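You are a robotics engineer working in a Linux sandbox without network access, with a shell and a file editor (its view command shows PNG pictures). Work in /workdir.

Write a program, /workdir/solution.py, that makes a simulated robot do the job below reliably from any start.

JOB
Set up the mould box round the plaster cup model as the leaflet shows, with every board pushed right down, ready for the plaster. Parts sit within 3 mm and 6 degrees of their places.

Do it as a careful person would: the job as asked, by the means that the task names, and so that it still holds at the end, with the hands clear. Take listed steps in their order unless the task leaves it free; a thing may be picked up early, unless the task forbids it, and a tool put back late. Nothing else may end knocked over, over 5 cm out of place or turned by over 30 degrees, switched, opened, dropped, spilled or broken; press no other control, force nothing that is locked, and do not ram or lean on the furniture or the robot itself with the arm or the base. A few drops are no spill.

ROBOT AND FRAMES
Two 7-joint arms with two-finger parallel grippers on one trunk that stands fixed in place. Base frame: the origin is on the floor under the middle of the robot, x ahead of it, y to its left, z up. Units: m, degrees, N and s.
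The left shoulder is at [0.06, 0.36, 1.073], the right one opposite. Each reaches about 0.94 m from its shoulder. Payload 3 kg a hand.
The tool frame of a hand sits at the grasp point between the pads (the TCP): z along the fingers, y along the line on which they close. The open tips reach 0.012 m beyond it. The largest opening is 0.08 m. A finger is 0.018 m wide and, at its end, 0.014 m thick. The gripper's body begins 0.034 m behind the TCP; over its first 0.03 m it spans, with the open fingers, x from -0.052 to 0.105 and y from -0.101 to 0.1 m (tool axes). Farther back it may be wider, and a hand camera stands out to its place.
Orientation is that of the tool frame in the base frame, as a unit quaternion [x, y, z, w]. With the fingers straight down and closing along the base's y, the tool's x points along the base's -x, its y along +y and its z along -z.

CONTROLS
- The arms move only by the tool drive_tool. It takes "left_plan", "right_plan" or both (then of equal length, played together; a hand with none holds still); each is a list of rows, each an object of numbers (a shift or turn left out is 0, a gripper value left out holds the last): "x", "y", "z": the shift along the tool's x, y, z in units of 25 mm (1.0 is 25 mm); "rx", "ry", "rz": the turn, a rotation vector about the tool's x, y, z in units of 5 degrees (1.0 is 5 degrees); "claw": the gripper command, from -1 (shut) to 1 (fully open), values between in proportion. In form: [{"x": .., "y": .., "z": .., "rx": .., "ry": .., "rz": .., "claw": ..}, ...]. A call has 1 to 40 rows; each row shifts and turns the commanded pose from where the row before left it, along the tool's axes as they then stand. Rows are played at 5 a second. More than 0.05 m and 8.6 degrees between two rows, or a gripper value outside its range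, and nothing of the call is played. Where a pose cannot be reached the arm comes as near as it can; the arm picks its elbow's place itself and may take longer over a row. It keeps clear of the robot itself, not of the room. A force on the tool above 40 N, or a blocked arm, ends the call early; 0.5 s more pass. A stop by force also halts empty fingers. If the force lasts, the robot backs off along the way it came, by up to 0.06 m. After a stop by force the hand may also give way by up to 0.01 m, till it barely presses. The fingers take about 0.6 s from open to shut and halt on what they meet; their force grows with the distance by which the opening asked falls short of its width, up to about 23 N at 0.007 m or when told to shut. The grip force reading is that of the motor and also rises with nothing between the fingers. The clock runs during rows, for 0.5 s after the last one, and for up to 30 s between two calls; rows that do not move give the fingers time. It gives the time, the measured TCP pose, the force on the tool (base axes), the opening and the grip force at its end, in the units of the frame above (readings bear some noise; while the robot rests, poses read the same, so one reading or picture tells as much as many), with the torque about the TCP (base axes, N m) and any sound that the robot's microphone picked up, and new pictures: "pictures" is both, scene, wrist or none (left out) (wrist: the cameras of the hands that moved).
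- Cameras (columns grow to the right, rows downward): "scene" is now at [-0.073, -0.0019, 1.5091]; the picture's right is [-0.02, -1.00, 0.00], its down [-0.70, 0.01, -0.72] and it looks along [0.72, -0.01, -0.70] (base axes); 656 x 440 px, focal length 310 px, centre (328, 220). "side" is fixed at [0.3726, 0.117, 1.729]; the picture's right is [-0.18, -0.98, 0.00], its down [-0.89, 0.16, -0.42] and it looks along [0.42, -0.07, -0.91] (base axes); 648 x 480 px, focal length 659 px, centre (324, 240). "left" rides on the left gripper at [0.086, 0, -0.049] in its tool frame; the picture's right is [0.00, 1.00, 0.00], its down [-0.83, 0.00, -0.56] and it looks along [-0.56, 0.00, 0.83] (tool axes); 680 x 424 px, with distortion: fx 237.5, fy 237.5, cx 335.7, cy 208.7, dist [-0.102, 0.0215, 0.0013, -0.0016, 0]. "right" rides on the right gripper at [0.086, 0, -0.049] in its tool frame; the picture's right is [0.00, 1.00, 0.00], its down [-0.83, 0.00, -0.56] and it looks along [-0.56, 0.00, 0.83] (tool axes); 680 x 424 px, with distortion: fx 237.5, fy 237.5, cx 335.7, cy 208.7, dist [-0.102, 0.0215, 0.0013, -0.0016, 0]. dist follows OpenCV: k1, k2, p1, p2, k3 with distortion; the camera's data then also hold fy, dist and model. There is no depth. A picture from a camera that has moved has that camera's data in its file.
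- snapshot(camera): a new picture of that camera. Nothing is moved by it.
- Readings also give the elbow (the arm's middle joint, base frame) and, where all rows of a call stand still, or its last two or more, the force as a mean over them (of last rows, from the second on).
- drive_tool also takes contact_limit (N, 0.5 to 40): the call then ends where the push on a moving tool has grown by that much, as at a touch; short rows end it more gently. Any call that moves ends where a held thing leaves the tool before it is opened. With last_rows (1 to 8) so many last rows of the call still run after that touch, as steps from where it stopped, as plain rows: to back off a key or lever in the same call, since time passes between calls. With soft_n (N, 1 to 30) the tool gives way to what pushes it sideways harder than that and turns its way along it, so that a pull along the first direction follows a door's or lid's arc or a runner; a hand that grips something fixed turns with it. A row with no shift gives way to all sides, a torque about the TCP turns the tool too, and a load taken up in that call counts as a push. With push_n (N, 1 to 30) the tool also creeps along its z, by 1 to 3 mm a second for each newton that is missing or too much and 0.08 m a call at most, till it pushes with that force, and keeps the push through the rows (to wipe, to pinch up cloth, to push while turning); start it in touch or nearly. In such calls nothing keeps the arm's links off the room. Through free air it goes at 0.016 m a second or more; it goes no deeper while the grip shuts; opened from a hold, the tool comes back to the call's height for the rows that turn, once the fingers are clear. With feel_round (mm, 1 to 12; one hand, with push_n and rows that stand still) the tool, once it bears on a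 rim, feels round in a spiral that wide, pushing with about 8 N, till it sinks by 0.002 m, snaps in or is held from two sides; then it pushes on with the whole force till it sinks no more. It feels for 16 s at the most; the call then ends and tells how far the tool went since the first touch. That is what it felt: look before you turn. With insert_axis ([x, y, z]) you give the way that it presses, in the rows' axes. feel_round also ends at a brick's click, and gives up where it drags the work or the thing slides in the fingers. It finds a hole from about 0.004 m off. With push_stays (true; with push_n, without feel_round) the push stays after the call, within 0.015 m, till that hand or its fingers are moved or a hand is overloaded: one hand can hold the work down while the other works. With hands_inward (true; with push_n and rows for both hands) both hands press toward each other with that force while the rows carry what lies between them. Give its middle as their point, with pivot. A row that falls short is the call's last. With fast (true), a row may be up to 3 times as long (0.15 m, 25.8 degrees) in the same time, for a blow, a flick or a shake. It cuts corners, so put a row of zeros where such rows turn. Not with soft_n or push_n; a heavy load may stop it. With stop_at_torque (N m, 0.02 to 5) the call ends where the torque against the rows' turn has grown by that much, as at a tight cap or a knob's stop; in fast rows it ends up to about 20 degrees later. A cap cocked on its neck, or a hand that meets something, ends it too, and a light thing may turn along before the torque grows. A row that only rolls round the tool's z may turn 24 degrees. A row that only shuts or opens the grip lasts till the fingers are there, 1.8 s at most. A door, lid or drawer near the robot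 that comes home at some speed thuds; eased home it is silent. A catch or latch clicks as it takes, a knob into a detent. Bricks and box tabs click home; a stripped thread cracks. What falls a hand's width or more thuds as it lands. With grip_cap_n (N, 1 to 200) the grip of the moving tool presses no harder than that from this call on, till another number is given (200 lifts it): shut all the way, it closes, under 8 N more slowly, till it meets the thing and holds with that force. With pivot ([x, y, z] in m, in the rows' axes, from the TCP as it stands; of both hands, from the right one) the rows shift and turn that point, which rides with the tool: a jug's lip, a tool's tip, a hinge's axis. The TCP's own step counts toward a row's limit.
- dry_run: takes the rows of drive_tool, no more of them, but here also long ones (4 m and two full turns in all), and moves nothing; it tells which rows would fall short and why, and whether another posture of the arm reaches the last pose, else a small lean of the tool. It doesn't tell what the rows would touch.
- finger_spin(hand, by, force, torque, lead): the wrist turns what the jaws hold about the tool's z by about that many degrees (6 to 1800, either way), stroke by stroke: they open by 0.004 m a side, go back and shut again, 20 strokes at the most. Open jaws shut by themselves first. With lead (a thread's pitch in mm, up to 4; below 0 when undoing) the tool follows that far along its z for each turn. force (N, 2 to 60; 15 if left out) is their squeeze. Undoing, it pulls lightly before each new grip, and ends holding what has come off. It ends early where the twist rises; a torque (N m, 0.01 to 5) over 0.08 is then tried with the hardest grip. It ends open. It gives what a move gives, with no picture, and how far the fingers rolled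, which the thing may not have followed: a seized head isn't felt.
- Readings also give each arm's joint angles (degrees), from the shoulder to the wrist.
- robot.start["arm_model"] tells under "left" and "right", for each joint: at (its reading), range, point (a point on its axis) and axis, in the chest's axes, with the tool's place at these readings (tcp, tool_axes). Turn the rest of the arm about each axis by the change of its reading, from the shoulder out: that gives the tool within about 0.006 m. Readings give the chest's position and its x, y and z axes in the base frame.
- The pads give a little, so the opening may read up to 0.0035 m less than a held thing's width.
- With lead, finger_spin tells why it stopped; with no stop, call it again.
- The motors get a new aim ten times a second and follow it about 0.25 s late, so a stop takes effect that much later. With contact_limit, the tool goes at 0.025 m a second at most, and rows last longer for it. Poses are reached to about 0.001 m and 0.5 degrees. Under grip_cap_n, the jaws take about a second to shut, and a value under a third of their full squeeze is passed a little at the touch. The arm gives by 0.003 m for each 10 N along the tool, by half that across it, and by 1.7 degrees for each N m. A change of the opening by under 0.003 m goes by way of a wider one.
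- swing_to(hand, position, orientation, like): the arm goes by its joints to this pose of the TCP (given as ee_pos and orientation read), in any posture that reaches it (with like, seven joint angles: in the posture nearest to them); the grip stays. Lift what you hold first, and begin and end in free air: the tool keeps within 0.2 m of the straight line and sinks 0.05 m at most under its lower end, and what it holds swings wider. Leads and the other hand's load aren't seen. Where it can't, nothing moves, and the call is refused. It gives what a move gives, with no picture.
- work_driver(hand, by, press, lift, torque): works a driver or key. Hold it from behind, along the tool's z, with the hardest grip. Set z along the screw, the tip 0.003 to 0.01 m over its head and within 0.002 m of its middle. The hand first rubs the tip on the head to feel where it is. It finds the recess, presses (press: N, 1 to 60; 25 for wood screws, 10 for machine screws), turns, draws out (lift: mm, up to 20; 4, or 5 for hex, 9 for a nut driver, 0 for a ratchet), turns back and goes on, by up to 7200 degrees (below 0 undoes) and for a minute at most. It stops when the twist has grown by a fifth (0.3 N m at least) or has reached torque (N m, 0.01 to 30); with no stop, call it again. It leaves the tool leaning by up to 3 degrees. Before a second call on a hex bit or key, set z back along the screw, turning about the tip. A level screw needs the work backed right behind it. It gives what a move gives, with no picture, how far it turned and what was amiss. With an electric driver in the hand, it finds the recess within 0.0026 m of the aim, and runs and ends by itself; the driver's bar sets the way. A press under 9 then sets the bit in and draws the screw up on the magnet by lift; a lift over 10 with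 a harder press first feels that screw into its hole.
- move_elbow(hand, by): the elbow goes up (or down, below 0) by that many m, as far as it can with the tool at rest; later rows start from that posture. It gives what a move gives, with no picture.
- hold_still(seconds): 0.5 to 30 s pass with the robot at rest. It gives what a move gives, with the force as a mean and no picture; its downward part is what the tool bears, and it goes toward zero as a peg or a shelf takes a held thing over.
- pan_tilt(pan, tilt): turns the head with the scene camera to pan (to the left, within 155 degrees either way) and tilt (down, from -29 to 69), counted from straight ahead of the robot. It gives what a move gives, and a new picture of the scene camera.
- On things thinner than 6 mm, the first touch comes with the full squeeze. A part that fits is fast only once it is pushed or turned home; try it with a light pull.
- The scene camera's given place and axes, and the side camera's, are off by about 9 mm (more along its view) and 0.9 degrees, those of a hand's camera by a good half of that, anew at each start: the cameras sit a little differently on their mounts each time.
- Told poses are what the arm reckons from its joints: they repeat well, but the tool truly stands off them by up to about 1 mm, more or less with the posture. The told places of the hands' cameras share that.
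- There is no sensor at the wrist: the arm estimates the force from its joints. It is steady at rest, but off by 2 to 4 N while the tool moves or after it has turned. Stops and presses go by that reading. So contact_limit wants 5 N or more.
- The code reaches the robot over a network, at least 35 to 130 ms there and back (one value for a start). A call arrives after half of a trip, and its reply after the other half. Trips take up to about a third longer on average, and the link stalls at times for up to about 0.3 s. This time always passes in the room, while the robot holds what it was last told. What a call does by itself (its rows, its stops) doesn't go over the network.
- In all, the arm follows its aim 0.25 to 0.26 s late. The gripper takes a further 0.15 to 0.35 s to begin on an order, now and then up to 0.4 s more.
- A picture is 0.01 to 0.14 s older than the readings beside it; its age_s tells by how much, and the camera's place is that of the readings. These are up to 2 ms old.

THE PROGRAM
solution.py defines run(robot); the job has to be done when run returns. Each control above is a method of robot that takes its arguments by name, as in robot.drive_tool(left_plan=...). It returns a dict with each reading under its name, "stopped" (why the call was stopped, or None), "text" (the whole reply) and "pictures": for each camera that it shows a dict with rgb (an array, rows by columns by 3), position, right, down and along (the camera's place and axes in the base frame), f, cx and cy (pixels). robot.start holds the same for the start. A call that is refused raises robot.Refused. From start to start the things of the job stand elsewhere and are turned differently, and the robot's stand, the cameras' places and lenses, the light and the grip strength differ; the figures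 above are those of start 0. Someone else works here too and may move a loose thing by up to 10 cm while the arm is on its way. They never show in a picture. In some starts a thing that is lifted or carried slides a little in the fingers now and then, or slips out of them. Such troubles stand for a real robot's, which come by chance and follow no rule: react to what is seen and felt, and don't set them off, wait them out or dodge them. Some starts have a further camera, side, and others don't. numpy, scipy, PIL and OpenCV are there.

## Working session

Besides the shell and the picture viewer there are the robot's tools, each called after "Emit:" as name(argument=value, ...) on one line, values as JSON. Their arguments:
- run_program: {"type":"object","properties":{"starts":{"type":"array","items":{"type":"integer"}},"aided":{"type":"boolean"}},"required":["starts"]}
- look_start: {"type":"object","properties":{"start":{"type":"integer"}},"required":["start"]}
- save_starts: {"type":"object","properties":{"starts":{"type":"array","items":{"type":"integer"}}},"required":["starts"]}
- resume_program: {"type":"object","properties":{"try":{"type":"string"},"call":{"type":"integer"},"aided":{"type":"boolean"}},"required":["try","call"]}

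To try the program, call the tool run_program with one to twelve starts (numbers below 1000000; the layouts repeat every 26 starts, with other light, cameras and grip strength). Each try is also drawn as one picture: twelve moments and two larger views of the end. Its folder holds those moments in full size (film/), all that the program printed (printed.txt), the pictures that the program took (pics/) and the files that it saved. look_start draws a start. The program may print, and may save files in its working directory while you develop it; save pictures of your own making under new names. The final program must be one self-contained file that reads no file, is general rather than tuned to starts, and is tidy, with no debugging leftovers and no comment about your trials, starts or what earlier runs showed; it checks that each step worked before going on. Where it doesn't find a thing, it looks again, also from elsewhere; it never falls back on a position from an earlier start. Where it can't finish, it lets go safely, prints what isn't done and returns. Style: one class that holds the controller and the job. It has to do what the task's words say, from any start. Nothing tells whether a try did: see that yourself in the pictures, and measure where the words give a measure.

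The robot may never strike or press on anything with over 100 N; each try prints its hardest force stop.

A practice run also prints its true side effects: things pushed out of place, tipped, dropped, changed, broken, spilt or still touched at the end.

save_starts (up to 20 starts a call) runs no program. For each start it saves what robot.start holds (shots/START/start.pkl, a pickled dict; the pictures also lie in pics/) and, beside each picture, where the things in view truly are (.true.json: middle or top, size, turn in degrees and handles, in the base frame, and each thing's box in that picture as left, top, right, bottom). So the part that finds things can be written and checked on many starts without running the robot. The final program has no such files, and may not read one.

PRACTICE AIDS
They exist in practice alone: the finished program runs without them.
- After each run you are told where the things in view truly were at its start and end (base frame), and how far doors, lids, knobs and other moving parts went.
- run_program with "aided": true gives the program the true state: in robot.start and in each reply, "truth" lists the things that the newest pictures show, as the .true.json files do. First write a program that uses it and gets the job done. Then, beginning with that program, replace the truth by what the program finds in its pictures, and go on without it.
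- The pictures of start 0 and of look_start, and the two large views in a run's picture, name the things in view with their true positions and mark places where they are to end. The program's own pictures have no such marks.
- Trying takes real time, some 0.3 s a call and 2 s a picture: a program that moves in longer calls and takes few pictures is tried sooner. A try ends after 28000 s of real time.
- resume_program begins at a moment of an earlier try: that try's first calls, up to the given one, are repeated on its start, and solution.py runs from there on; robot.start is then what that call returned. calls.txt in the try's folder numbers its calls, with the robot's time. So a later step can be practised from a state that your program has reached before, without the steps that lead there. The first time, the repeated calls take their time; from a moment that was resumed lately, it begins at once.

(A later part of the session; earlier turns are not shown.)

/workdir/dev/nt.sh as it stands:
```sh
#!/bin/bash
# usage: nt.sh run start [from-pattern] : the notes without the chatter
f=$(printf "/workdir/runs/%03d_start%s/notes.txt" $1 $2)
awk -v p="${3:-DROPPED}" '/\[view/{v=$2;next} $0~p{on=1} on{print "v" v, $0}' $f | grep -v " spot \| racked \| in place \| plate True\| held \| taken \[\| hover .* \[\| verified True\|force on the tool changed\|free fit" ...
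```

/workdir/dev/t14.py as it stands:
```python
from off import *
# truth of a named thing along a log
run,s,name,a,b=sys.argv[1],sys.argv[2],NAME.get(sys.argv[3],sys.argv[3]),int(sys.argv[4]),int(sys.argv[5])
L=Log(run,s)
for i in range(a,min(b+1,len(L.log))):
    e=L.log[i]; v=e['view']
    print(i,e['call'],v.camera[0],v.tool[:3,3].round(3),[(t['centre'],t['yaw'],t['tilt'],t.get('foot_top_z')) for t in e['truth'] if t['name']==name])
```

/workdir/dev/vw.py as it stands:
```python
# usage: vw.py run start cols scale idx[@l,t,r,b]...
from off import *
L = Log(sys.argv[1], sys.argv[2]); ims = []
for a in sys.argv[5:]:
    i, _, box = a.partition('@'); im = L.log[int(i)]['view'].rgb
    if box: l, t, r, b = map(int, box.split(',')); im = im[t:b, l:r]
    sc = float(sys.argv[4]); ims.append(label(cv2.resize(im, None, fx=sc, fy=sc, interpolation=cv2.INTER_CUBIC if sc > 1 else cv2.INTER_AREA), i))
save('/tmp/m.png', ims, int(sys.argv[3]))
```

Emit:
run_program(starts=[175,176,177,178,179,180,181,182,183,184,185,186], aided=true)

```text
start 175: the program ran to its end; ended at 970 s after 644 calls; force stops 0; side effects: none; picture: runs/022_start175/film.png
truly, at the start (base frame, m): casting plate middle [0.812, 0.076, 0.769], turned -82.0 degrees; mould key middle [0.663, 0.183, 0.748], turned -102.0 degrees; mould key middle [0.771, 0.218, 0.748], turned -64.0 degrees; mould key middle [0.794, 0.279, 0.748], turned -118.0 degrees; mould key middle [0.854, 0.263, 0.748], turned -92.0 degrees; pouring collar middle [0.665, 0.271, 0.746], turned -64.0 degrees; plaster cup model middle [0.653, 0.113, 0.766], turned -69.0 degrees; foot ring middle [0.665, 0.016, 0.745], turned -88.0 degrees; pale cottle board middle [0.709, -0.124, 0.788], turned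 -14.0 degrees; dark cottle board middle [0.7, -0.16, 0.788], turned -14.0 degrees; pale cottle board middle [0.691, -0.195, 0.788], turned -14.0 degrees; dark cottle board middle [0.682, -0.231, 0.788], turned -14.0 degrees; bridge bar middle [0.718, -0.088, 0.763], turned -14.0 degrees; colour pot middle [0.715, 0.392, 0.75], turned -84.0 degrees; brown mailer right inner wall middle [0.697, 0.484, 0.741], turned to 0.0 degrees (shut 90.0, open 0.0); board rack middle [0.7, -0.16, 0.751], turned -104.0 degrees
truly, at the end (base frame, m): casting plate middle [0.663, 0.056, 0.769], turned -83.0 degrees; mould key middle [0.622, 0.089, 0.772], turned -126.0 degrees; mould key middle [0.704, 0.024, 0.772], turned -29.0 degrees; mould key middle [0.696, 0.098, 0.772], turned -151.0 degrees; mould key middle [0.63, 0.015, 0.772], turned -161.0 degrees; pouring collar middle [0.663, 0.056, 0.77], turned -73.0 degrees; plaster cup model middle [0.662, 0.056, 0.802], turned -123.0 degrees; foot ring middle [0.662, 0.056, 0.826], turned 157.0 degrees; pale cottle board middle [0.722, 0.064, 0.801], turned 97.0 degrees; dark cottle board middle [0.67, -0.003, 0.802], turned -173.0 degrees; pale cottle board middle [0.604, 0.05, 0.801], turned 97.0 degrees; dark cottle board middle [0.656, 0.116, 0.801], turned 7.0 degrees; bridge bar middle [0.663, 0.056, 0.849], turned -83.0 degrees; brown mailer right front ear middle [0.615, 0.547, 0.741], turned to -0.0 degrees (shut 90.0, open 0.0); colour pot middle [0.715, 0.392, 0.75], turned -84.0 degrees; brown mailer right inner wall middle [0.697, 0.484, 0.741], turned to 0.0 degrees (shut 90.0, open 0.0)
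truly, parts that move: brown mailer right inner wall turns from 90 (shut) to 0 (open) degrees: 0 at the start, 0 to 0 on the way, 0 at the end; brown mailer right front ear turns from 90 (shut) to 0 (open) degrees: -0 at the start, -0 to -0 on the way, -0 at the end

start 176: the program ran to its end; ended at 685 s after 487 calls; force stops 1, the hardest at 40 N; side effects: none; picture: runs/022_start176/film.png
truly, at the start (base frame, m): casting plate middle [0.815, 0.073, 0.769], turned -74.0 degrees; mould key middle [0.732, 0.268, 0.748], turned -87.0 degrees; mould key middle [0.756, 0.218, 0.748], turned -110.0 degrees; mould key middle [0.812, 0.28, 0.748], turned -76.0 degrees; mould key middle [0.91, 0.23, 0.748], turned -71.0 degrees; pouring collar middle [0.665, 0.266, 0.746], turned -69.0 degrees; plaster cup model middle [0.597, 0.121, 0.766], turned -103.0 degrees; foot ring middle [0.647, -0.002, 0.745], turned -87.0 degrees; pale cottle board middle [0.704, -0.127, 0.788], turned -8.0 degrees; dark cottle board middle [0.699, -0.164, 0.788], turned -8.0 degrees; pale cottle board middle [0.694, -0.2, 0.788], turned -8.0 degrees; dark cottle board middle [0.688, -0.237, 0.788], turned -8.0 degrees; bridge bar middle [0.71, -0.09, 0.763], turned -8.0 degrees; board rack middle [0.699, -0.164, 0.751], turned -98.0 degrees; colour pot middle [0.715, 0.392, 0.75], turned -84.0 degrees; brown mailer right inner wall middle [0.697, 0.484, 0.741], turned to 0.0 degrees (shut 90.0, open 0.0)
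truly, at the end (base frame, m): casting plate middle [0.666, 0.04, 0.769], turned -79.0 degrees; mould key middle [0.694, 0.084, 0.772], turned -102.0 degrees; mould key middle [0.636, -0.003, 0.772], turned -103.0 degrees; mould key middle [0.709, 0.012, 0.772], turned -92.0 degrees; mould key middle [0.622, 0.069, 0.772], turned -31.0 degrees; pouring collar middle [0.666, 0.04, 0.77], turned -71.0 degrees; plaster cup model middle [0.665, 0.04, 0.802], turned -146.0 degrees; foot ring middle [0.665, 0.04, 0.826], turned -176.0 degrees; pale cottle board middle [0.724, 0.053, 0.801], turned 102.0 degrees; dark cottle board middle [0.678, -0.018, 0.802], turned 12.0 degrees; pale cottle board middle [0.607, 0.029, 0.801], turned 102.0 degrees; dark cottle board middle [0.654, 0.099, 0.801], turned 12.0 degrees; bridge bar middle [0.666, 0.04, 0.849], turned -79.0 degrees; brown mailer right front ear middle [0.615, 0.547, 0.741], turned to -0.0 degrees (shut 90.0, open 0.0); colour pot middle [0.715, 0.392, 0.75], turned -84.0 degrees; brown mailer right inner wall middle [0.697, 0.484, 0.741], turned to 0.0 degrees (shut 90.0, open 0.0)
truly, parts that move: brown mailer right inner wall turns from 90 (shut) to 0 (open) degrees: 0 at the start, 0 to 0 on the way, 0 at the end; brown mailer right front ear turns from 90 (shut) to 0 (open) degrees: -0 at the start, -0 to -0 on the way, -0 at the end

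start 177: the program ran to its end; ended at 671 s after 384 calls; force stops 0; side effects: none; picture: runs/022_start177/film.png
truly, at the start (base frame, m): casting plate middle [0.806, 0.083, 0.769], turned -107.0 degrees; mould key middle [0.773, 0.271, 0.748], turned -60.0 degrees; mould key middle [0.705, 0.233, 0.748], turned -99.0 degrees; mould key middle [0.784, 0.226, 0.748], turned -112.0 degrees; mould key middle [0.864, 0.26, 0.748], turned -119.0 degrees; pouring collar middle [0.629, 0.228, 0.746], turned -61.0 degrees; plaster cup model middle [0.643, 0.084, 0.766], turned -90.0 degrees; foot ring middle [0.673, -0.093, 0.745], turned -124.0 degrees; pale cottle board middle [0.799, -0.12, 0.788], turned 13.0 degrees; dark cottle board middle [0.807, -0.156, 0.788], turned 13.0 degrees; pale cottle board middle [0.816, -0.192, 0.788], turned 13.0 degrees; dark cottle board middle [0.824, -0.228, 0.788], turned 13.0 degrees; bridge bar middle [0.791, -0.084, 0.763], turned 13.0 degrees; colour pot middle [0.715, 0.392, 0.75], turned -84.0 degrees; brown mailer right inner wall middle [0.697, 0.484, 0.741], turned to 0.0 degrees (shut 90.0, open 0.0); colour pot middle [0.805, 0.39, 0.75], turned -84.0 degrees
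truly, at the end (base frame, m): casting plate middle [0.671, 0.051, 0.769], turned -108.0 degrees; mould key middle [0.718, 0.075, 0.772], turned -18.0 degrees; mould key middle [0.695, 0.005, 0.772], turned -76.0 degrees; mould key middle [0.625, 0.027, 0.772], turned -129.0 degrees; mould key middle [0.648, 0.098, 0.772], turned -176.0 degrees; pouring collar middle [0.671, 0.051, 0.77], turned -91.0 degrees; plaster cup model middle [0.671, 0.051, 0.802], turned -106.0 degrees; foot ring middle [0.671, 0.051, 0.826], turned 174.0 degrees; pale cottle board middle [0.716, 0.036, 0.801], turned 72.0 degrees; dark cottle board middle [0.807, -0.156, 0.788], turned 13.0 degrees; pale cottle board middle [0.749, -0.041, 0.787], turned 27.0 degrees; dark cottle board middle [0.824, -0.228, 0.788], turned 13.0 degrees; bridge bar middle [0.786, -0.086, 0.763], turned 13.0 degrees; brown mailer right front ear middle [0.615, 0.547, 0.741], turned to -0.0 degrees (shut 90.0, open 0.0); colour pot middle [0.715, 0.392, 0.75], turned -84.0 degrees; brown mailer right inner wall middle [0.697, 0.484, 0.741], turned to 0.0 degrees (shut 90.0, open 0.0)
truly, parts that move: brown mailer right inner wall turns from 90 (shut) to 0 (open) degrees: 0 at the start, 0 to 0 on the way, 0 at the end; brown mailer right front ear turns from 90 (shut) to 0 (open) degrees: -0 at the start, -0 to -0 on the way, -0 at the end
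Not finished: gave up the search early. Not in place: pale board, pale board, dark board, dark board, bridge bar

start 178: the program ran to its end; ended at 696 s after 514 calls; force stops 0; side effects: none; picture: runs/022_start178/film.png
truly, at the start (base frame, m): casting plate middle [0.792, 0.088, 0.769], turned -83.0 degrees; mould key middle [0.735, 0.221, 0.748], turned -88.0 degrees; mould key middle [0.852, 0.278, 0.748], turned -50.0 degrees; mould key middle [0.756, 0.263, 0.748], turned -120.0 degrees; mould key middle [0.923, 0.256, 0.748], turned -126.0 degrees; pouring collar middle [0.604, 0.212, 0.746], turned -84.0 degrees; plaster cup model middle [0.635, 0.123, 0.766], turned -102.0 degrees; foot ring middle [0.638, -0.014, 0.745], turned -117.0 degrees; pale cottle board middle [0.72, -0.12, 0.788], turned -11.0 degrees; dark cottle board middle [0.713, -0.156, 0.788], turned -11.0 degrees; pale cottle board middle [0.707, -0.192, 0.788], turned -11.0 degrees; dark cottle board middle [0.7, -0.229, 0.788], turned -11.0 degrees; bridge bar middle [0.727, -0.083, 0.763], turned -11.0 degrees; board rack middle [0.713, -0.156, 0.751], turned -101.0 degrees; colour pot middle [0.715, 0.392, 0.75], turned -84.0 degrees; brown mailer right inner wall middle [0.697, 0.484, 0.741], turned to 0.0 degrees (shut 90.0, open 0.0)
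truly, at the end (base frame, m): casting plate middle [0.656, 0.061, 0.769], turned -76.0 degrees; mould key middle [0.63, 0.016, 0.772], turned -90.0 degrees; mould key middle [0.701, 0.034, 0.772], turned -65.0 degrees; mould key middle [0.684, 0.106, 0.772], turned -136.0 degrees; mould key middle [0.612, 0.088, 0.772], turned -65.0 degrees; pouring collar middle [0.656, 0.061, 0.77], turned -78.0 degrees; plaster cup model middle [0.656, 0.06, 0.802], turned -146.0 degrees; foot ring middle [0.656, 0.061, 0.826], turned -103.0 degrees; pale cottle board middle [0.714, 0.076, 0.801], turned 104.0 degrees; dark cottle board middle [0.671, 0.003, 0.801], turned 14.0 degrees; pale cottle board middle [0.598, 0.047, 0.801], turned 104.0 degrees; dark cottle board middle [0.642, 0.119, 0.801], turned 14.0 degrees; bridge bar middle [0.656, 0.061, 0.849], turned -76.0 degrees; brown mailer right front ear middle [0.615, 0.547, 0.741], turned to -0.0 degrees (shut 90.0, open 0.0); colour pot middle [0.715, 0.392, 0.75], turned -84.0 degrees; brown mailer right inner wall middle [0.697, 0.484, 0.741], turned to 0.0 degrees (shut 90.0, open 0.0)
truly, parts that move: brown mailer right inner wall turns from 90 (shut) to 0 (open) degrees: 0 at the start, 0 to 0 on the way, 0 at the end; brown mailer right front ear turns from 90 (shut) to 0 (open) degrees: -0 at the start, -0 to -0 on the way, -0 at the end; brown mailer right lid wing turns from 90 (shut) to 0 (open) degrees: 0 at the start, 0 to 0 on the way, 0 at the end

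start 179: the program ran to its end; ended at 755 s after 466 calls; force stops 0; side effects: none; picture: runs/022_start179/film.png
truly, at the start (base frame, m): casting plate middle [0.814, 0.094, 0.769], turned -95.0 degrees; mould key middle [0.771, 0.279, 0.748], turned -99.0 degrees; mould key middle [0.849, 0.279, 0.748], turned -92.0 degrees; mould key middle [0.826, 0.227, 0.748], turned -94.0 degrees; mould key middle [0.885, 0.242, 0.748], turned -94.0 degrees; pouring collar middle [0.657, 0.232, 0.746], turned -56.0 degrees; plaster cup model middle [0.623, 0.104, 0.766], turned -51.0 degrees; foot ring middle [0.607, 0.029, 0.745], turned -93.0 degrees; pale cottle board middle [0.791, -0.099, 0.788], turned 10.0 degrees; dark cottle board middle [0.797, -0.135, 0.788], turned 10.0 degrees; pale cottle board middle [0.804, -0.172, 0.788], turned 10.0 degrees; dark cottle board middle [0.811, -0.208, 0.788], turned 10.0 degrees; bridge bar middle [0.784, -0.063, 0.763], turned 10.0 degrees; colour pot middle [0.715, 0.392, 0.75], turned -84.0 degrees; colour pot middle [0.805, 0.39, 0.75], turned -84.0 degrees; brown mailer right inner wall middle [0.697, 0.484, 0.741], turned to 0.0 degrees (shut 90.0, open 0.0)
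truly, at the end (base frame, m): casting plate middle [0.663, 0.06, 0.769], turned -107.0 degrees; mould key middle [0.688, 0.014, 0.772], turned -128.0 degrees; mould key middle [0.617, 0.036, 0.772], turned -169.0 degrees; mould key middle [0.71, 0.085, 0.772], turned -141.0 degrees; mould key middle [0.639, 0.107, 0.772], turned -157.0 degrees; pouring collar middle [0.664, 0.06, 0.77], turned -86.0 degrees; plaster cup model middle [0.663, 0.06, 0.802], turned -88.0 degrees; foot ring middle [0.663, 0.061, 0.826], turned -71.0 degrees; pale cottle board middle [0.72, 0.042, 0.801], turned 73.0 degrees; dark cottle board middle [0.799, -0.14, 0.789], turned 10.0 degrees; pale cottle board middle [0.606, 0.079, 0.801], turned 73.0 degrees; dark cottle board middle [0.788, -0.103, 0.789], turned 10.0 degrees; bridge bar middle [0.783, -0.061, 0.763], turned 10.0 degrees; brown mailer right front ear middle [0.615, 0.547, 0.741], turned to -0.0 degrees (shut 90.0, open 0.0); colour pot middle [0.715, 0.392, 0.75], turned -84.0 degrees; brown mailer right inner wall middle [0.697, 0.484, 0.741], turned to 0.0 degrees (shut 90.0, open 0.0)
truly, parts that move: brown mailer right inner wall turns from 90 (shut) to 0 (open) degrees: 0 at the start, 0 to 0 on the way, 0 at the end; brown mailer right front ear turns from 90 (shut) to 0 (open) degrees: -0 at the start, -0 to -0 on the way, -0 at the end
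Not finished: the dark board could not be put in place. Not in place: dark board, dark board, bridge bar

start 180: the program ran to its end; ended at 827 s after 598 calls; force stops 0; side effects: none; picture: runs/022_start180/film.png
truly, at the start (base frame, m): casting plate middle [0.791, 0.06, 0.769], turned -98.0 degrees; mould key middle [0.679, 0.215, 0.748], turned -80.0 degrees; mould key middle [0.801, 0.247, 0.748], turned -111.0 degrees; mould key middle [0.756, 0.244, 0.748], turned -55.0 degrees; mould key middle [0.872, 0.288, 0.748], turned -126.0 degrees; pouring collar middle [0.724, 0.305, 0.746], turned -87.0 degrees; plaster cup model middle [0.601, 0.125, 0.766], turned -82.0 degrees; foot ring middle [0.611, 0.025, 0.745], turned -110.0 degrees; pale cottle board middle [0.798, -0.118, 0.788], turned 5.0 degrees; dark cottle board middle [0.801, -0.155, 0.788], turned 5.0 degrees; pale cottle board middle [0.804, -0.192, 0.788], turned 5.0 degrees; dark cottle board middle [0.807, -0.229, 0.788], turned 5.0 degrees; bridge bar middle [0.795, -0.081, 0.763], turned 5.0 degrees; colour pot middle [0.715, 0.392, 0.75], turned -84.0 degrees; brown mailer right inner wall middle [0.697, 0.484, 0.741], turned to 0.0 degrees (shut 90.0, open 0.0); brown mailer right front ear middle [0.615, 0.547, 0.741], turned to -0.0 degrees (shut 90.0, open 0.0)
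truly, at the end (base frame, m): casting plate middle [0.669, 0.056, 0.769], turned -105.0 degrees; mould key middle [0.624, 0.03, 0.772], turned -110.0 degrees; mould key middle [0.715, 0.082, 0.772], turned -164.0 degrees; mould key middle [0.696, 0.011, 0.772], turned -68.0 degrees; mould key middle [0.644, 0.101, 0.772], turned 157.0 degrees; pouring collar middle [0.67, 0.056, 0.77], turned -129.0 degrees; plaster cup model middle [0.669, 0.056, 0.802], turned -104.0 degrees; foot ring middle [0.67, 0.056, 0.826], turned -163.0 degrees; pale cottle board middle [0.612, 0.072, 0.801], turned 75.0 degrees; dark cottle board middle [0.654, -0.001, 0.801], turned 165.0 degrees; pale cottle board middle [0.727, 0.041, 0.801], turned 75.0 degrees; dark cottle board middle [0.685, 0.113, 0.801], turned -15.0 degrees; bridge bar middle [0.67, 0.056, 0.849], turned 75.0 degrees; brown mailer right front ear middle [0.615, 0.547, 0.741], turned to -0.0 degrees (shut 90.0, open 0.0); colour pot middle [0.715, 0.392, 0.75], turned -84.0 degrees; brown mailer right inner wall middle [0.697, 0.484, 0.741], turned to 0.0 degrees (shut 90.0, open 0.0)
truly, parts that move: brown mailer right inner wall turns from 90 (shut) to 0 (open) degrees: 0 at the start, 0 to 0 on the way, 0 at the end; brown mailer right front ear turns from 90 (shut) to 0 (open) degrees: -0 at the start, -0 to -0 on the way, -0 at the end

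start 181: the program ran to its end; ended at 1051 s after 741 calls; force stops 0; side effects: none; picture: runs/022_start181/film.png
truly, at the start (base frame, m): casting plate middle [0.813, 0.083, 0.769], turned -80.0 degrees; mould key middle [0.673, 0.225, 0.748], turned -78.0 degrees; mould key middle [0.786, 0.252, 0.748], turned -124.0 degrees; mould key middle [0.864, 0.232, 0.748], turned -99.0 degrees; mould key middle [0.844, 0.281, 0.748], turned -98.0 degrees; pouring collar middle [0.671, 0.287, 0.746], turned -76.0 degrees; plaster cup model middle [0.623, 0.116, 0.766], turned -103.0 degrees; foot ring middle [0.621, 0.03, 0.745], turned -100.0 degrees; pale cottle board middle [0.749, -0.118, 0.788], turned -29.0 degrees; dark cottle board middle [0.731, -0.15, 0.788], turned -29.0 degrees; pale cottle board middle [0.713, -0.183, 0.788], turned -29.0 degrees; dark cottle board middle [0.696, -0.215, 0.788], turned -29.0 degrees; bridge bar middle [0.767, -0.085, 0.763], turned -29.0 degrees; board rack middle [0.731, -0.15, 0.751], turned -119.0 degrees; colour pot middle [0.715, 0.392, 0.75], turned -84.0 degrees; colour pot middle [0.805, 0.39, 0.75], turned -84.0 degrees
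truly, at the end (base frame, m): casting plate middle [0.665, 0.054, 0.769], turned -77.0 degrees; mould key middle [0.709, 0.026, 0.772], turned -74.0 degrees; mould key middle [0.692, 0.098, 0.772], turned -143.0 degrees; mould key middle [0.62, 0.081, 0.772], turned -146.0 degrees; mould key middle [0.637, 0.009, 0.772], turned -147.0 degrees; pouring collar middle [0.665, 0.053, 0.77], turned -91.0 degrees; plaster cup model middle [0.664, 0.053, 0.802], turned -160.0 degrees; foot ring middle [0.664, 0.054, 0.826], turned -67.0 degrees; pale cottle board middle [0.723, 0.067, 0.801], turned -77.0 degrees; dark cottle board middle [0.678, -0.005, 0.801], turned -167.0 degrees; pale cottle board middle [0.607, 0.039, 0.801], turned 103.0 degrees; dark cottle board middle [0.651, 0.111, 0.801], turned 13.0 degrees; bridge bar middle [0.665, 0.053, 0.849], turned -77.0 degrees; brown mailer right front ear middle [0.616, 0.547, 0.741], turned to -0.0 degrees (shut 90.0, open 0.0); colour pot middle [0.715, 0.392, 0.75], turned -84.0 degrees; brown mailer right inner wall middle [0.697, 0.484, 0.741], turned to 0.0 degrees (shut 90.0, open 0.0)
truly, parts that move: brown mailer right inner wall turns from 90 (shut) to 0 (open) degrees: 0 at the start, 0 to 0 on the way, 0 at the end; brown mailer right front ear turns from 90 (shut) to 0 (open) degrees: -0 at the start, -0 to -0 on the way, -0 at the end

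start 182: the program ran to its end; ended at 791 s after 516 calls; force stops 0; side effects: none; picture: runs/022_start182/film.png
truly, at the start (base frame, m): casting plate middle [0.782, 0.047, 0.769], turned -91.0 degrees; mould key middle [0.647, 0.167, 0.748], turned -118.0 degrees; mould key middle [0.78, 0.175, 0.748], turned -90.0 degrees; mould key middle [0.853, 0.247, 0.748], turned -115.0 degrees; mould key middle [0.818, 0.172, 0.748], turned -67.0 degrees; pouring collar middle [0.761, 0.304, 0.746], turned -82.0 degrees; plaster cup model middle [0.622, 0.101, 0.766], turned -95.0 degrees; foot ring middle [0.63, 0.022, 0.745], turned -92.0 degrees; pale cottle board middle [0.758, -0.116, 0.788], turned -2.0 degrees; dark cottle board middle [0.757, -0.153, 0.788], turned -2.0 degrees; pale cottle board middle [0.755, -0.19, 0.788], turned -2.0 degrees; dark cottle board middle [0.754, -0.227, 0.788], turned -2.0 degrees; bridge bar middle [0.759, -0.079, 0.763], turned -2.0 degrees; colour pot middle [0.715, 0.392, 0.75], turned -84.0 degrees; board rack middle [0.757, -0.153, 0.751], turned -92.0 degrees; colour pot middle [0.805, 0.39, 0.75], turned -84.0 degrees
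truly, at the end (base frame, m): casting plate middle [0.67, 0.05, 0.769], turned -90.0 degrees; mould key middle [0.707, 0.013, 0.772], turned -104.0 degrees; mould key middle [0.632, 0.013, 0.772], turned -120.0 degrees; mould key middle [0.708, 0.087, 0.772], turned -160.0 degrees; mould key middle [0.633, 0.087, 0.772], turned -38.0 degrees; pouring collar middle [0.671, 0.05, 0.77], turned -112.0 degrees; plaster cup model middle [0.67, 0.05, 0.802], turned -154.0 degrees; foot ring middle [0.67, 0.05, 0.826], turned -152.0 degrees; pale cottle board middle [0.73, 0.05, 0.801], turned 89.0 degrees; dark cottle board middle [0.669, -0.01, 0.802], turned -1.0 degrees; pale cottle board middle [0.611, 0.051, 0.801], turned 89.0 degrees; dark cottle board middle [0.671, 0.11, 0.801], turned 0.0 degrees; bridge bar middle [0.67, 0.05, 0.849], turned -91.0 degrees; brown mailer right front ear middle [0.616, 0.547, 0.741], turned to -0.0 degrees (shut 90.0, open 0.0); colour pot middle [0.715, 0.392, 0.75], turned -84.0 degrees; brown mailer right inner wall middle [0.697, 0.484, 0.741], turned to 0.0 degrees (shut 90.0, open 0.0)
truly, parts that move: brown mailer right inner wall turns from 90 (shut) to 0 (open) degrees: 0 at the start, 0 to 0 on the way, 0 at the end; brown mailer right front ear turns from 90 (shut) to 0 (open) degrees: -0 at the start, -0 to -0 on the way, -0 at the end

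start 183: the program ran to its end; ended at 925 s after 584 calls; force stops 0; side effects: none; picture: runs/022_start183/film.png
truly, at the start (base frame, m): casting plate middle [0.79, 0.072, 0.769], turned -101.0 degrees; mould key middle [0.719, 0.254, 0.748], turned -71.0 degrees; mould key middle [0.86, 0.272, 0.748], turned -127.0 degrees; mould key middle [0.727, 0.212, 0.748], turned -98.0 degrees; mould key middle [0.885, 0.213, 0.748], turned -73.0 degrees; pouring collar middle [0.599, 0.184, 0.746], turned -87.0 degrees; plaster cup model middle [0.629, 0.106, 0.766], turned -80.0 degrees; foot ring middle [0.618, -0.041, 0.745], turned -75.0 degrees; pale cottle board middle [0.729, -0.121, 0.788], turned -8.0 degrees; dark cottle board middle [0.723, -0.157, 0.788], turned -8.0 degrees; pale cottle board middle [0.718, -0.194, 0.788], turned -8.0 degrees; dark cottle board middle [0.713, -0.23, 0.788], turned -8.0 degrees; bridge bar middle [0.734, -0.084, 0.763], turned -8.0 degrees; board rack middle [0.723, -0.157, 0.751], turned -98.0 degrees; colour pot middle [0.715, 0.392, 0.75], turned -84.0 degrees; colour pot middle [0.805, 0.39, 0.75], turned -84.0 degrees
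truly, at the end (base frame, m): casting plate middle [0.661, 0.064, 0.769], turned -105.0 degrees; mould key middle [0.688, 0.019, 0.772], turned -83.0 degrees; mould key middle [0.617, 0.037, 0.772], turned 129.0 degrees; mould key middle [0.707, 0.09, 0.772], turned -114.0 degrees; mould key middle [0.635, 0.109, 0.772], turned -134.0 degrees; pouring collar middle [0.662, 0.064, 0.77], turned -116.0 degrees; plaster cup model middle [0.661, 0.064, 0.802], turned -121.0 degrees; foot ring middle [0.662, 0.064, 0.826], turned -74.0 degrees; pale cottle board middle [0.73, -0.056, 0.768], turned -3.0 degrees; dark cottle board middle [0.719, -0.175, 0.788], turned -3.0 degrees; pale cottle board middle [0.71, -0.23, 0.794], turned -3.0 degrees; dark cottle board middle [0.715, -0.254, 0.789], turned -3.0 degrees; bridge bar middle [0.722, -0.102, 0.763], turned -3.0 degrees; brown mailer right front ear middle [0.616, 0.547, 0.741], turned to -0.0 degrees (shut 90.0, open 0.0); colour pot middle [0.715, 0.392, 0.75], turned -84.0 degrees; brown mailer right inner wall middle [0.697, 0.484, 0.741], turned to 0.0 degrees (shut 90.0, open 0.0)
truly, parts that move: brown mailer right front ear turns from 90 (shut) to 0 (open) degrees: -0 at the start, -0 to -0 on the way, -0 at the end; brown mailer right inner wall turns from 90 (shut) to 0 (open) degrees: 0 at the start, 0 to 0 on the way, 0 at the end
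Not finished: the pale board could not be picked up. Not in place: pale board, pale board, dark board, dark board, bridge bar

start 184: the program ran to its end; ended at 726 s after 525 calls; force stops 0; side effects: none; picture: runs/022_start184/film.png
truly, at the start (base frame, m): casting plate middle [0.796, 0.081, 0.769], turned -105.0 degrees; mould key middle [0.781, 0.281, 0.748], turned -117.0 degrees; mould key middle [0.722, 0.252, 0.748], turned -91.0 degrees; mould key middle [0.836, 0.238, 0.748], turned -86.0 degrees; mould key middle [0.781, 0.234, 0.748], turned -103.0 degrees; pouring collar middle [0.627, 0.173, 0.746], turned -82.0 degrees; plaster cup model middle [0.61, 0.086, 0.766], turned -90.0 degrees; foot ring middle [0.622, -0.024, 0.745], turned -112.0 degrees; pale cottle board middle [0.816, -0.12, 0.788], turned 3.0 degrees; dark cottle board middle [0.818, -0.157, 0.788], turned 3.0 degrees; pale cottle board middle [0.82, -0.194, 0.788], turned 3.0 degrees; dark cottle board middle [0.822, -0.231, 0.788], turned 3.0 degrees; bridge bar middle [0.814, -0.083, 0.763], turned 3.0 degrees; board rack middle [0.818, -0.157, 0.751], turned -87.0 degrees; colour pot middle [0.715, 0.392, 0.75], turned -84.0 degrees; brown mailer right inner wall middle [0.697, 0.484, 0.741], turned to 0.0 degrees (shut 90.0, open 0.0)
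truly, at the end (base frame, m): casting plate middle [0.669, 0.057, 0.769], turned -105.0 degrees; mould key middle [0.624, 0.031, 0.772], turned -177.0 degrees; mould key middle [0.714, 0.084, 0.772], turned -135.0 degrees; mould key middle [0.643, 0.102, 0.772], turned -87.0 degrees; mould key middle [0.696, 0.012, 0.772], turned -116.0 degrees; pouring collar middle [0.669, 0.057, 0.77], turned -126.0 degrees; plaster cup model middle [0.669, 0.057, 0.802], turned -115.0 degrees; foot ring middle [0.669, 0.057, 0.826], turned -95.0 degrees; pale cottle board middle [0.727, 0.043, 0.801], turned 75.0 degrees; dark cottle board middle [0.654, 0.0, 0.801], turned 165.0 degrees; pale cottle board middle [0.612, 0.073, 0.801], turned 75.0 degrees; dark cottle board middle [0.684, 0.115, 0.801], turned -15.0 degrees; bridge bar middle [0.67, 0.057, 0.849], turned 76.0 degrees; brown mailer right front ear middle [0.616, 0.547, 0.741], turned to -0.0 degrees (shut 90.0, open 0.0); colour pot middle [0.715, 0.392, 0.75], turned -84.0 degrees; brown mailer right inner wall middle [0.697, 0.484, 0.741], turned to 0.0 degrees (shut 90.0, open 0.0)
truly, parts that move: brown mailer right inner wall turns from 90 (shut) to 0 (open) degrees: 0 at the start, 0 to 0 on the way, 0 at the end; brown mailer right front ear turns from 90 (shut) to 0 (open) degrees: -0 at the start, -0 to -0 on the way, -0 at the end

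start 185: the program ran to its end; ended at 923 s after 590 calls; force stops 1, the hardest at 40 N; side effects: none; picture: runs/022_start185/film.png
truly, at the start (base frame, m): casting plate middle [0.798, 0.071, 0.769], turned -106.0 degrees; mould key middle [0.728, 0.246, 0.748], turned -92.0 degrees; mould key middle [0.773, 0.235, 0.748], turned -67.0 degrees; mould key middle [0.848, 0.223, 0.748], turned -73.0 degrees; mould key middle [0.855, 0.263, 0.748], turned -119.0 degrees; pouring collar middle [0.727, 0.316, 0.746], turned -113.0 degrees; plaster cup model middle [0.616, 0.092, 0.766], turned -86.0 degrees; foot ring middle [0.627, 0.011, 0.745], turned -64.0 degrees; pale cottle board middle [0.747, -0.116, 0.788], turned 7.0 degrees; dark cottle board middle [0.752, -0.153, 0.788], turned 7.0 degrees; pale cottle board middle [0.756, -0.189, 0.788], turned 7.0 degrees; dark cottle board middle [0.761, -0.226, 0.788], turned 7.0 degrees; bridge bar middle [0.743, -0.079, 0.763], turned 7.0 degrees; colour pot middle [0.715, 0.392, 0.75], turned -84.0 degrees; brown mailer right inner wall middle [0.697, 0.484, 0.741], turned to 0.0 degrees (shut 90.0, open 0.0); colour pot middle [0.805, 0.39, 0.75], turned -84.0 degrees
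truly, at the end (base frame, m): casting plate middle [0.665, 0.061, 0.769], turned -105.0 degrees; mould key middle [0.711, 0.087, 0.772], turned -137.0 degrees; mould key middle [0.692, 0.016, 0.772], turned -77.0 degrees; mould key middle [0.621, 0.034, 0.772], turned -57.0 degrees; mould key middle [0.639, 0.106, 0.772], turned -155.0 degrees; pouring collar middle [0.666, 0.061, 0.77], turned -160.0 degrees; plaster cup model middle [0.665, 0.061, 0.802], turned -111.0 degrees; foot ring middle [0.665, 0.061, 0.826], turned -33.0 degrees; pale cottle board middle [0.723, 0.046, 0.801], turned 75.0 degrees; dark cottle board middle [0.681, 0.118, 0.802], turned 165.0 degrees; pale cottle board middle [0.608, 0.076, 0.801], turned 75.0 degrees; dark cottle board middle [0.65, 0.003, 0.802], turned 165.0 degrees; bridge bar middle [0.666, 0.061, 0.849], turned -105.0 degrees; brown mailer right front ear middle [0.615, 0.547, 0.741], turned to -0.0 degrees (shut 90.0, open 0.0); colour pot middle [0.715, 0.392, 0.75], turned -84.0 degrees; brown mailer right inner wall middle [0.697, 0.484, 0.741], turned to 0.0 degrees (shut 90.0, open 0.0)
truly, parts that move: brown mailer right inner wall turns from 90 (shut) to 0 (open) degrees: 0 at the start, 0 to 0 on the way, 0 at the end; brown mailer right front ear turns from 90 (shut) to 0 (open) degrees: -0 at the start, -0 to -0 on the way, -0 at the end

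start 186: the program ran to its end; ended at 635 s after 471 calls; force stops 0; side effects: none; picture: runs/022_start186/film.png
truly, at the start (base frame, m): casting plate middle [0.807, 0.093, 0.769], turned -84.0 degrees; mould key middle [0.793, 0.281, 0.748], turned -61.0 degrees; mould key middle [0.676, 0.182, 0.748], turned -121.0 degrees; mould key middle [0.746, 0.265, 0.748], turned -72.0 degrees; mould key middle [0.845, 0.226, 0.748], turned -84.0 degrees; pouring collar middle [0.668, 0.276, 0.746], turned -116.0 degrees; plaster cup model middle [0.615, 0.103, 0.766], turned -72.0 degrees; foot ring middle [0.643, -0.054, 0.745], turned -81.0 degrees; pale cottle board middle [0.832, -0.096, 0.788], turned -9.0 degrees; dark cottle board middle [0.826, -0.133, 0.788], turned -9.0 degrees; pale cottle board middle [0.82, -0.169, 0.788], turned -9.0 degrees; dark cottle board middle [0.814, -0.206, 0.788], turned -9.0 degrees; bridge bar middle [0.838, -0.06, 0.763], turned -9.0 degrees; colour pot middle [0.715, 0.392, 0.75], turned -84.0 degrees; board rack middle [0.826, -0.133, 0.751], turned -99.0 degrees; brown mailer right inner wall middle [0.697, 0.484, 0.741], turned to 0.0 degrees (shut 90.0, open 0.0)
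truly, at the end (base frame, m): casting plate middle [0.66, 0.055, 0.769], turned -87.0 degrees; mould key middle [0.699, 0.021, 0.772], turned -73.0 degrees; mould key middle [0.625, 0.016, 0.772], turned -133.0 degrees; mould key middle [0.695, 0.094, 0.772], turned -99.0 degrees; mould key middle [0.621, 0.091, 0.772], turned -111.0 degrees; pouring collar middle [0.66, 0.055, 0.77], turned -128.0 degrees; plaster cup model middle [0.66, 0.056, 0.802], turned -113.0 degrees; foot ring middle [0.66, 0.056, 0.826], turned -79.0 degrees; pale cottle board middle [0.601, 0.053, 0.801], turned 93.0 degrees; dark cottle board middle [0.663, -0.004, 0.802], turned 3.0 degrees; pale cottle board middle [0.72, 0.059, 0.801], turned 93.0 degrees; dark cottle board middle [0.657, 0.115, 0.802], turned 3.0 degrees; bridge bar middle [0.66, 0.056, 0.849], turned -87.0 degrees; brown mailer right front ear middle [0.615, 0.547, 0.741], turned to -0.0 degrees (shut 90.0, open 0.0); colour pot middle [0.715, 0.392, 0.75], turned -84.0 degrees; brown mailer right inner wall middle [0.697, 0.484, 0.741], turned to 0.0 degrees (shut 90.0, open 0.0)
truly, parts that move: brown mailer right inner wall turns from 90 (shut) to 0 (open) degrees: 0 at the start, 0 to 0 on the way, 0 at the end; brown mailer right front ear turns from 90 (shut) to 0 (open) degrees: -0 at the start, -0 to -0 on the way, -0 at the end
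```

```bash
cd /workdir/dev; for s in 177 179 183; do echo "=== $s"; ./nt.sh 22 $s | grep -v "elbow\|PUSH\|pressed\|still seated\| down " | cut -c1-230 | head -36; done
```

```text
=== 177
v72 299 413.2 DROPPED pale 7 17 [ 0.695 -0.034 0.938]
v77 313 429.1 stray fits pale [(0.4, 296)]
v77 313 429.1 survey {'pale': 2} [0.670 0.051] []
v82 328 476.9 stray fits pale [(0.36, 714)]
v82 328 476.9 survey {'pale': 2} [0.670 0.051] []
v87 342 524.1 stray fits pale [(0.38, 1115)]
v87 342 524.1 survey {'pale': 2} [0.671 0.050] []
v92 355 567.9 stray fits pale [(0.43, 338)]
v92 355 567.9 survey {'pale': 2} [0.671 0.051] []
v97 370 601.3 stray fits pale [(0.34, 723)]
v97 370 601.3 survey {'pale': 2} [0.670 0.051] []
v102 381 635.5 stray fits pale [(0.37, 1070)]
v102 381 635.5 survey {'pale': 2} [0.670 0.051] []
=== 179
v84 366 480.6 DROPPED dark 5 17 [ 0.754 -0.089 0.939]
v89 380 494.8 stray fits dark [(0.72, 534)]
v89 380 494.8 stray fits dark [(0.71, 364)]
v89 380 494.8 survey {} [0.662 0.060] [('dark', ([ 0.795, -0.137, 0.811]), ([ 0.010, -0.827, -0.560])), ('dark', ([ 0.798, -0.134 , 0.744]), ([0.013, 0.142, 0.989]))]
v89 380 494.8 RIGHT UP dark [8.218 0.796] [-0.001 0.012 0. ]
v89 384 532.0 touched [-0.000 -0.000 -0.002] [0.1 1.4 1.2]
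v89 385 534.2 drawn [-1.8 -0.9 3.9]
v94 400 549.1 stray fits dark [(0.69, 562)]
v94 400 549.1 stray fits dark [(0.73, 366)]
v94 400 549.1 survey {} [0.662 0.059] [('dark', ([ 0.795, -0.138, 0.811]), ([ 0.012, -0.829, -0.558])), ('dark', ([ 0.799, -0.134, 0.745]), ([0.010, 0.132, 0.991]))]
v94 402 579.8 RESCUE dark None
v94 402 579.8 RESCUE dark None
v99 414 591.8 stray fits dark [(0.7, 574)]
v99 414 591.8 stray fits dark [(0.49, 456)]
v99 414 591.8 survey {'dark': 1} [0.663 0.06 ] [('dark', ([ 0.794, -0.137, 0.812]), ([ 0.003, -0.828, -0.559]))]
v104 428 632.4 stray fits dark [(0.73, 1114)]
v104 428 632.4 stray fits dark [(0.74, 719)]
v104 428 632.4 survey {} [0.663 0.060] [('dark', ([ 0.795, -0.137, 0.812]), ([-0.005, 0.827, -0.561])), ('dark', ([ 0.800, -0.134, 0.743]), ([0.015, 0.151, 0.988]))]
v104 429 665.2 RESCUE dark None
v104 429 665.2 RESCUE dark None
v109 441 677.8 stray fits dark [(0.74, 611)]
v109 441 677.8 survey {} [0.663 0.060] [('dark', ([ 0.794, -0.135, 0.814 ]), ([-0.003, 0.811, -0.584 ]))]
v109 442 695.2 RESCUE dark None
v109 442 695.2 STEP dark None
v109 442 695.2 RESCUE dark None
v109 442 695.2 RESCUE dark None
v114 453 707.9 stray fits dark [(0.7, 543)]
v114 453 707.9 survey {} [0.663 0.060] [('dark', ([ 0.795, -0.136, 0.812]), ([-0.005, 0.819, -0.573]))]
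v114 454 724.7 RESCUE dark None
v114 454 724.7 STEP dark None
v114 454 724.7 RESCUE dark None
v114 454 724.7 RESCUE dark None
v119 465 737.6 stray fits dark [(0.74, 625)]
v119 465 737.6 survey {} [0.663 0.060] [('dark', ([ 0.795 , -0.136, 0.813]), ([ 0.001 , 0.817, -0.575]))]
v119 466 755.4 RESCUE dark None
=== 183
v67 280 373.8 DROPPED pale 5 16 [ 0.723 -0.043 0.894 ]
v72 294 388.4 stray fits pale [(0.8, 934)]
v72 294 388.4 survey {} [0.661 0.064 ] [('pale', ([ 0.743 , -0.060, 0.762]), ([-0.232, -0.964, 0.123]))]
v72 296 409.5 RESCUE pale None
v72 296 409.5 STEP pale ('right', 2.010, ([-0. , 0. , 0.074]), 7.016e-15)
v74 306 424.6 grasp pale False [-0. 0.000 -0.000] 0.008
v82 347 481.7 stray fits pale [(0.8, 907)]
v82 347 481.7 survey {} [0.661 0.064] [('pale', ([ 0.741, -0.070, 0.763]), ([0.233, 0.969, 0.075 ]))]
v82 350 504.4 RESCUE pale None
v82 350 504.4 STEP pale ('right', 2.263, ([-0. , 0. , 0.074]), 7.016e-15)
v84 358 517.9 grasp pale False [ 0.000 -0.000 -0.000] 0.008
v93 405 580.9 stray fits pale [(0.78, 833)]
v93 405 580.9 survey {} [0.661 0.064 ] [('pale', ([ 0.735, -0.083, 0.767]), ([0.027, 0.999, 0.011]))]
v93 407 599.7 RESCUE pale None
v93 407 599.7 STEP pale ('right', 1.755, ([-0. , 0. , 0.074]), 7.016e-15)
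v95 417 614.5 grasp pale False [0.000 0.000 0. ] 0.008
v104 452 660.7 stray fits pale [(0.82, 705)]
v104 452 660.7 survey {} [0.661 0.063] [('pale', ([ 0.730, -0.088, 0.767 ]), ([-0.025, -0.999, 0.009]))]
v104 454 677.9 RESCUE pale None
v104 454 677.9 STEP pale ('right', 1.835, ([-0. , 0. , 0.074]), 7.016e-15)
v106 462 691.0 grasp pale False [ 0.000 -0.000 0.000] 0.008
v115 510 754.0 stray fits pale [(0.79, 730)]
v115 510 754.0 survey {} [0.661 0.063] [('pale', ([ 0.729, -0.091, 0.768]), ([-0.029, -0.999, 0.014]))]
v115 512 772.5 RESCUE pale None
v115 512 772.5 STEP pale ('right', 1.675, ([-0. , 0. , 0.074]), 7.016e-15)
v117 521 786.5 grasp pale False [ 0.000 -0.000 0.000] 0.008
v126 569 849.3 stray fits pale [(0.82, 722)]
v126 569 849.3 stray fits pale [(0.77, 553)]
v126 569 849.3 survey {} [0.661 0.064] [('pale', ([ 0.727, -0.098, 0.765]), ([ 0.002, -0.999 , 0.043])), ('pale', ([ 0.711, -0.210, 0.756]), ([-0.014, -0.476, 0.879]))]
v126 571 883.4 RESCUE pale None
v126 571 883.4 RESCUE pale None
v131 582 894.5 stray fits pale [(0.78, 732)]
v131 582 894.5 stray fits pale [(0.76, 539)]
v131 582 894.5 survey {} [0.661 0.063] [('pale', ([ 0.727, -0.099, 0.766]), ([ 0.001, -0.998, 0.051])), ('pale', ([ 0.711, -0.211, 0.756]), ([0.013, 0.479, 0.877]))]
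v131 584 924.6 RESCUE pale None
v131 584 924.6 RESCUE pale None
```

```bash
cd /workdir/dev && for s in 176 185; do echo "=== $s"; grep -n -B7 -A6 "40 N\|above" ../runs/022_start$s/notes.txt | sed 's/np.float64//g; s/  */ /g' | cut -c1-240 | head -30; done
```

```text
=== 176
253- 371 513.1 down True 0.0043 [-0.6 0.4 -2.5]
254- [view 88 call 374]
255- 374 516.3 in place dark [0.0011 0.0001] 0.6338 90 1.0
256- 377 522.7 ! drive_tool stopped in row 10 (right hand): the force on the tool changed by as much as was [0.6559 0.1005 0.8601] [30.4, 51.7, 10.7, 71.7, -9.8, 57.4, 31.0]
257- 377 522.7 pressed dark 0.0000 0.0040 [-0.5 -3.4 3.1]
258- 382 530.9 ! drive_tool stopped in row 9 (right hand): the force on the tool changed by as much as was a [0.6102 0.0905 0.8601] [30.4, 43.3, 11.0, 87.0, -9.7, 50.6, 33.3]
259- 382 530.9 pressed dark -0.0450 0.0040 [-1.6 0. 1.3]
260: 387 539.3 ! drive_tool stopped in row 10 (right hand): the force on the tool passed its limit at 40 N ( [0.6978 0.1086 0.8578] [32.5, 53.7, 6.6, 71.0, -14.5, 45.1, 33.6]
261- 387 539.3 pressed dark 0.0450 0.0001 [ 0.8 -0.9 0.4]
262- 392 547.2 pressed dark 0.0000 0.0000 [-5.6 -3.2 24.8]
263- [view 89 call 396]
264- 396 550.6 in place dark [-0.0006 0. ] 0.7456 85 1.0
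265- 396 550.6 verified True
266- 396 550.6 STEP dark ('right', 0.25473871244581686, ([-0.009, 0. , 0.074]), 7.016709298534876e-15)
=== 185
231- [view 81 call 331]
232- 331 470.8 plate True [-0.0025 0.0003 0.0002] 0.0605
233- [view 82 call 333]
234- 333 472.6 plate True [-0.0001 0. 0.0001] 0.0018
235- 335 476.0 PUSH 0 False 0.0019 -0.0030 before [-0.0001 -0.0002 -0.0003] [-0.3035 0.2539 -0.1761] after [-0.0011 -0.0002] [-2.2 -3.5 5.6]
236- [view 83 call 339]
237- 339 480.5 in place pale [-0.0002 -0.0009] 0.7979 154 1.0
238: 342 486.3 ! drive_tool stopped in row 8 (right hand): the force on the tool passed its limit at 40 N (t [0.7236 0.0466 0.8559] [21.7, 59.6, 17.0, 59.3, -16.8, 63.1, -37.4]
239- 342 486.3 pressed pale 0.0000 0.0000 [0.1 0.5 1.2]
240- [view 84 call 345]
241- 345 488.9 in place pale [ 0. -0.0005] 0.8421 112 1.0
242- 345 488.9 verified True
243- 345 488.9 STEP pale ('right', 2.3193216971056194, ([-0. , 0. , 0.074]), 7.016709298534876e-15)
244- [view 85 call 348]
```

```bash
cd /workdir/dev && python3 vw.py 22 177 3 1 73 74 75 76 77 80 && cp /tmp/m.png /tmp/m1.png; python3 t14.py 22 177 pale 77 77 | cut -c1-300; python3 vw.py 22 179 3 1 85 86 87 88 89 100 && cp /tmp/m.png /tmp/m2.png; python3 t14.py 22 179 dark 89 89 | cut -c1-300;  python3 vw.py 22 183 3 1 68 69 70 71 72 130 && cp /tmp/m.png /tmp/m3.png; python3 t14.py 22 183 pale 72 72 | cut -c1-300
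```

```text
77 313 r [0.684 0.019 1.041] [([0.716, 0.036, 0.801], 72.0, 18, [0.759, 0.843]), ([0.749, -0.041, 0.787], 27.0, 50, [0.739, 0.835])]
89 380 r [0.679 0.023 1.04 ] [([0.798, -0.14, 0.789], 10.0, 8, [0.746, 0.831]), ([0.788, -0.102, 0.789], 10.0, 124, [0.761, 0.818])]
72 294 r [0.685 0.02  1.039] [([0.738, -0.018, 0.768], 8.0, 83, [0.74, 0.797]), ([0.718, -0.194, 0.788], -8.0, 0, [0.746, 0.831])]
```

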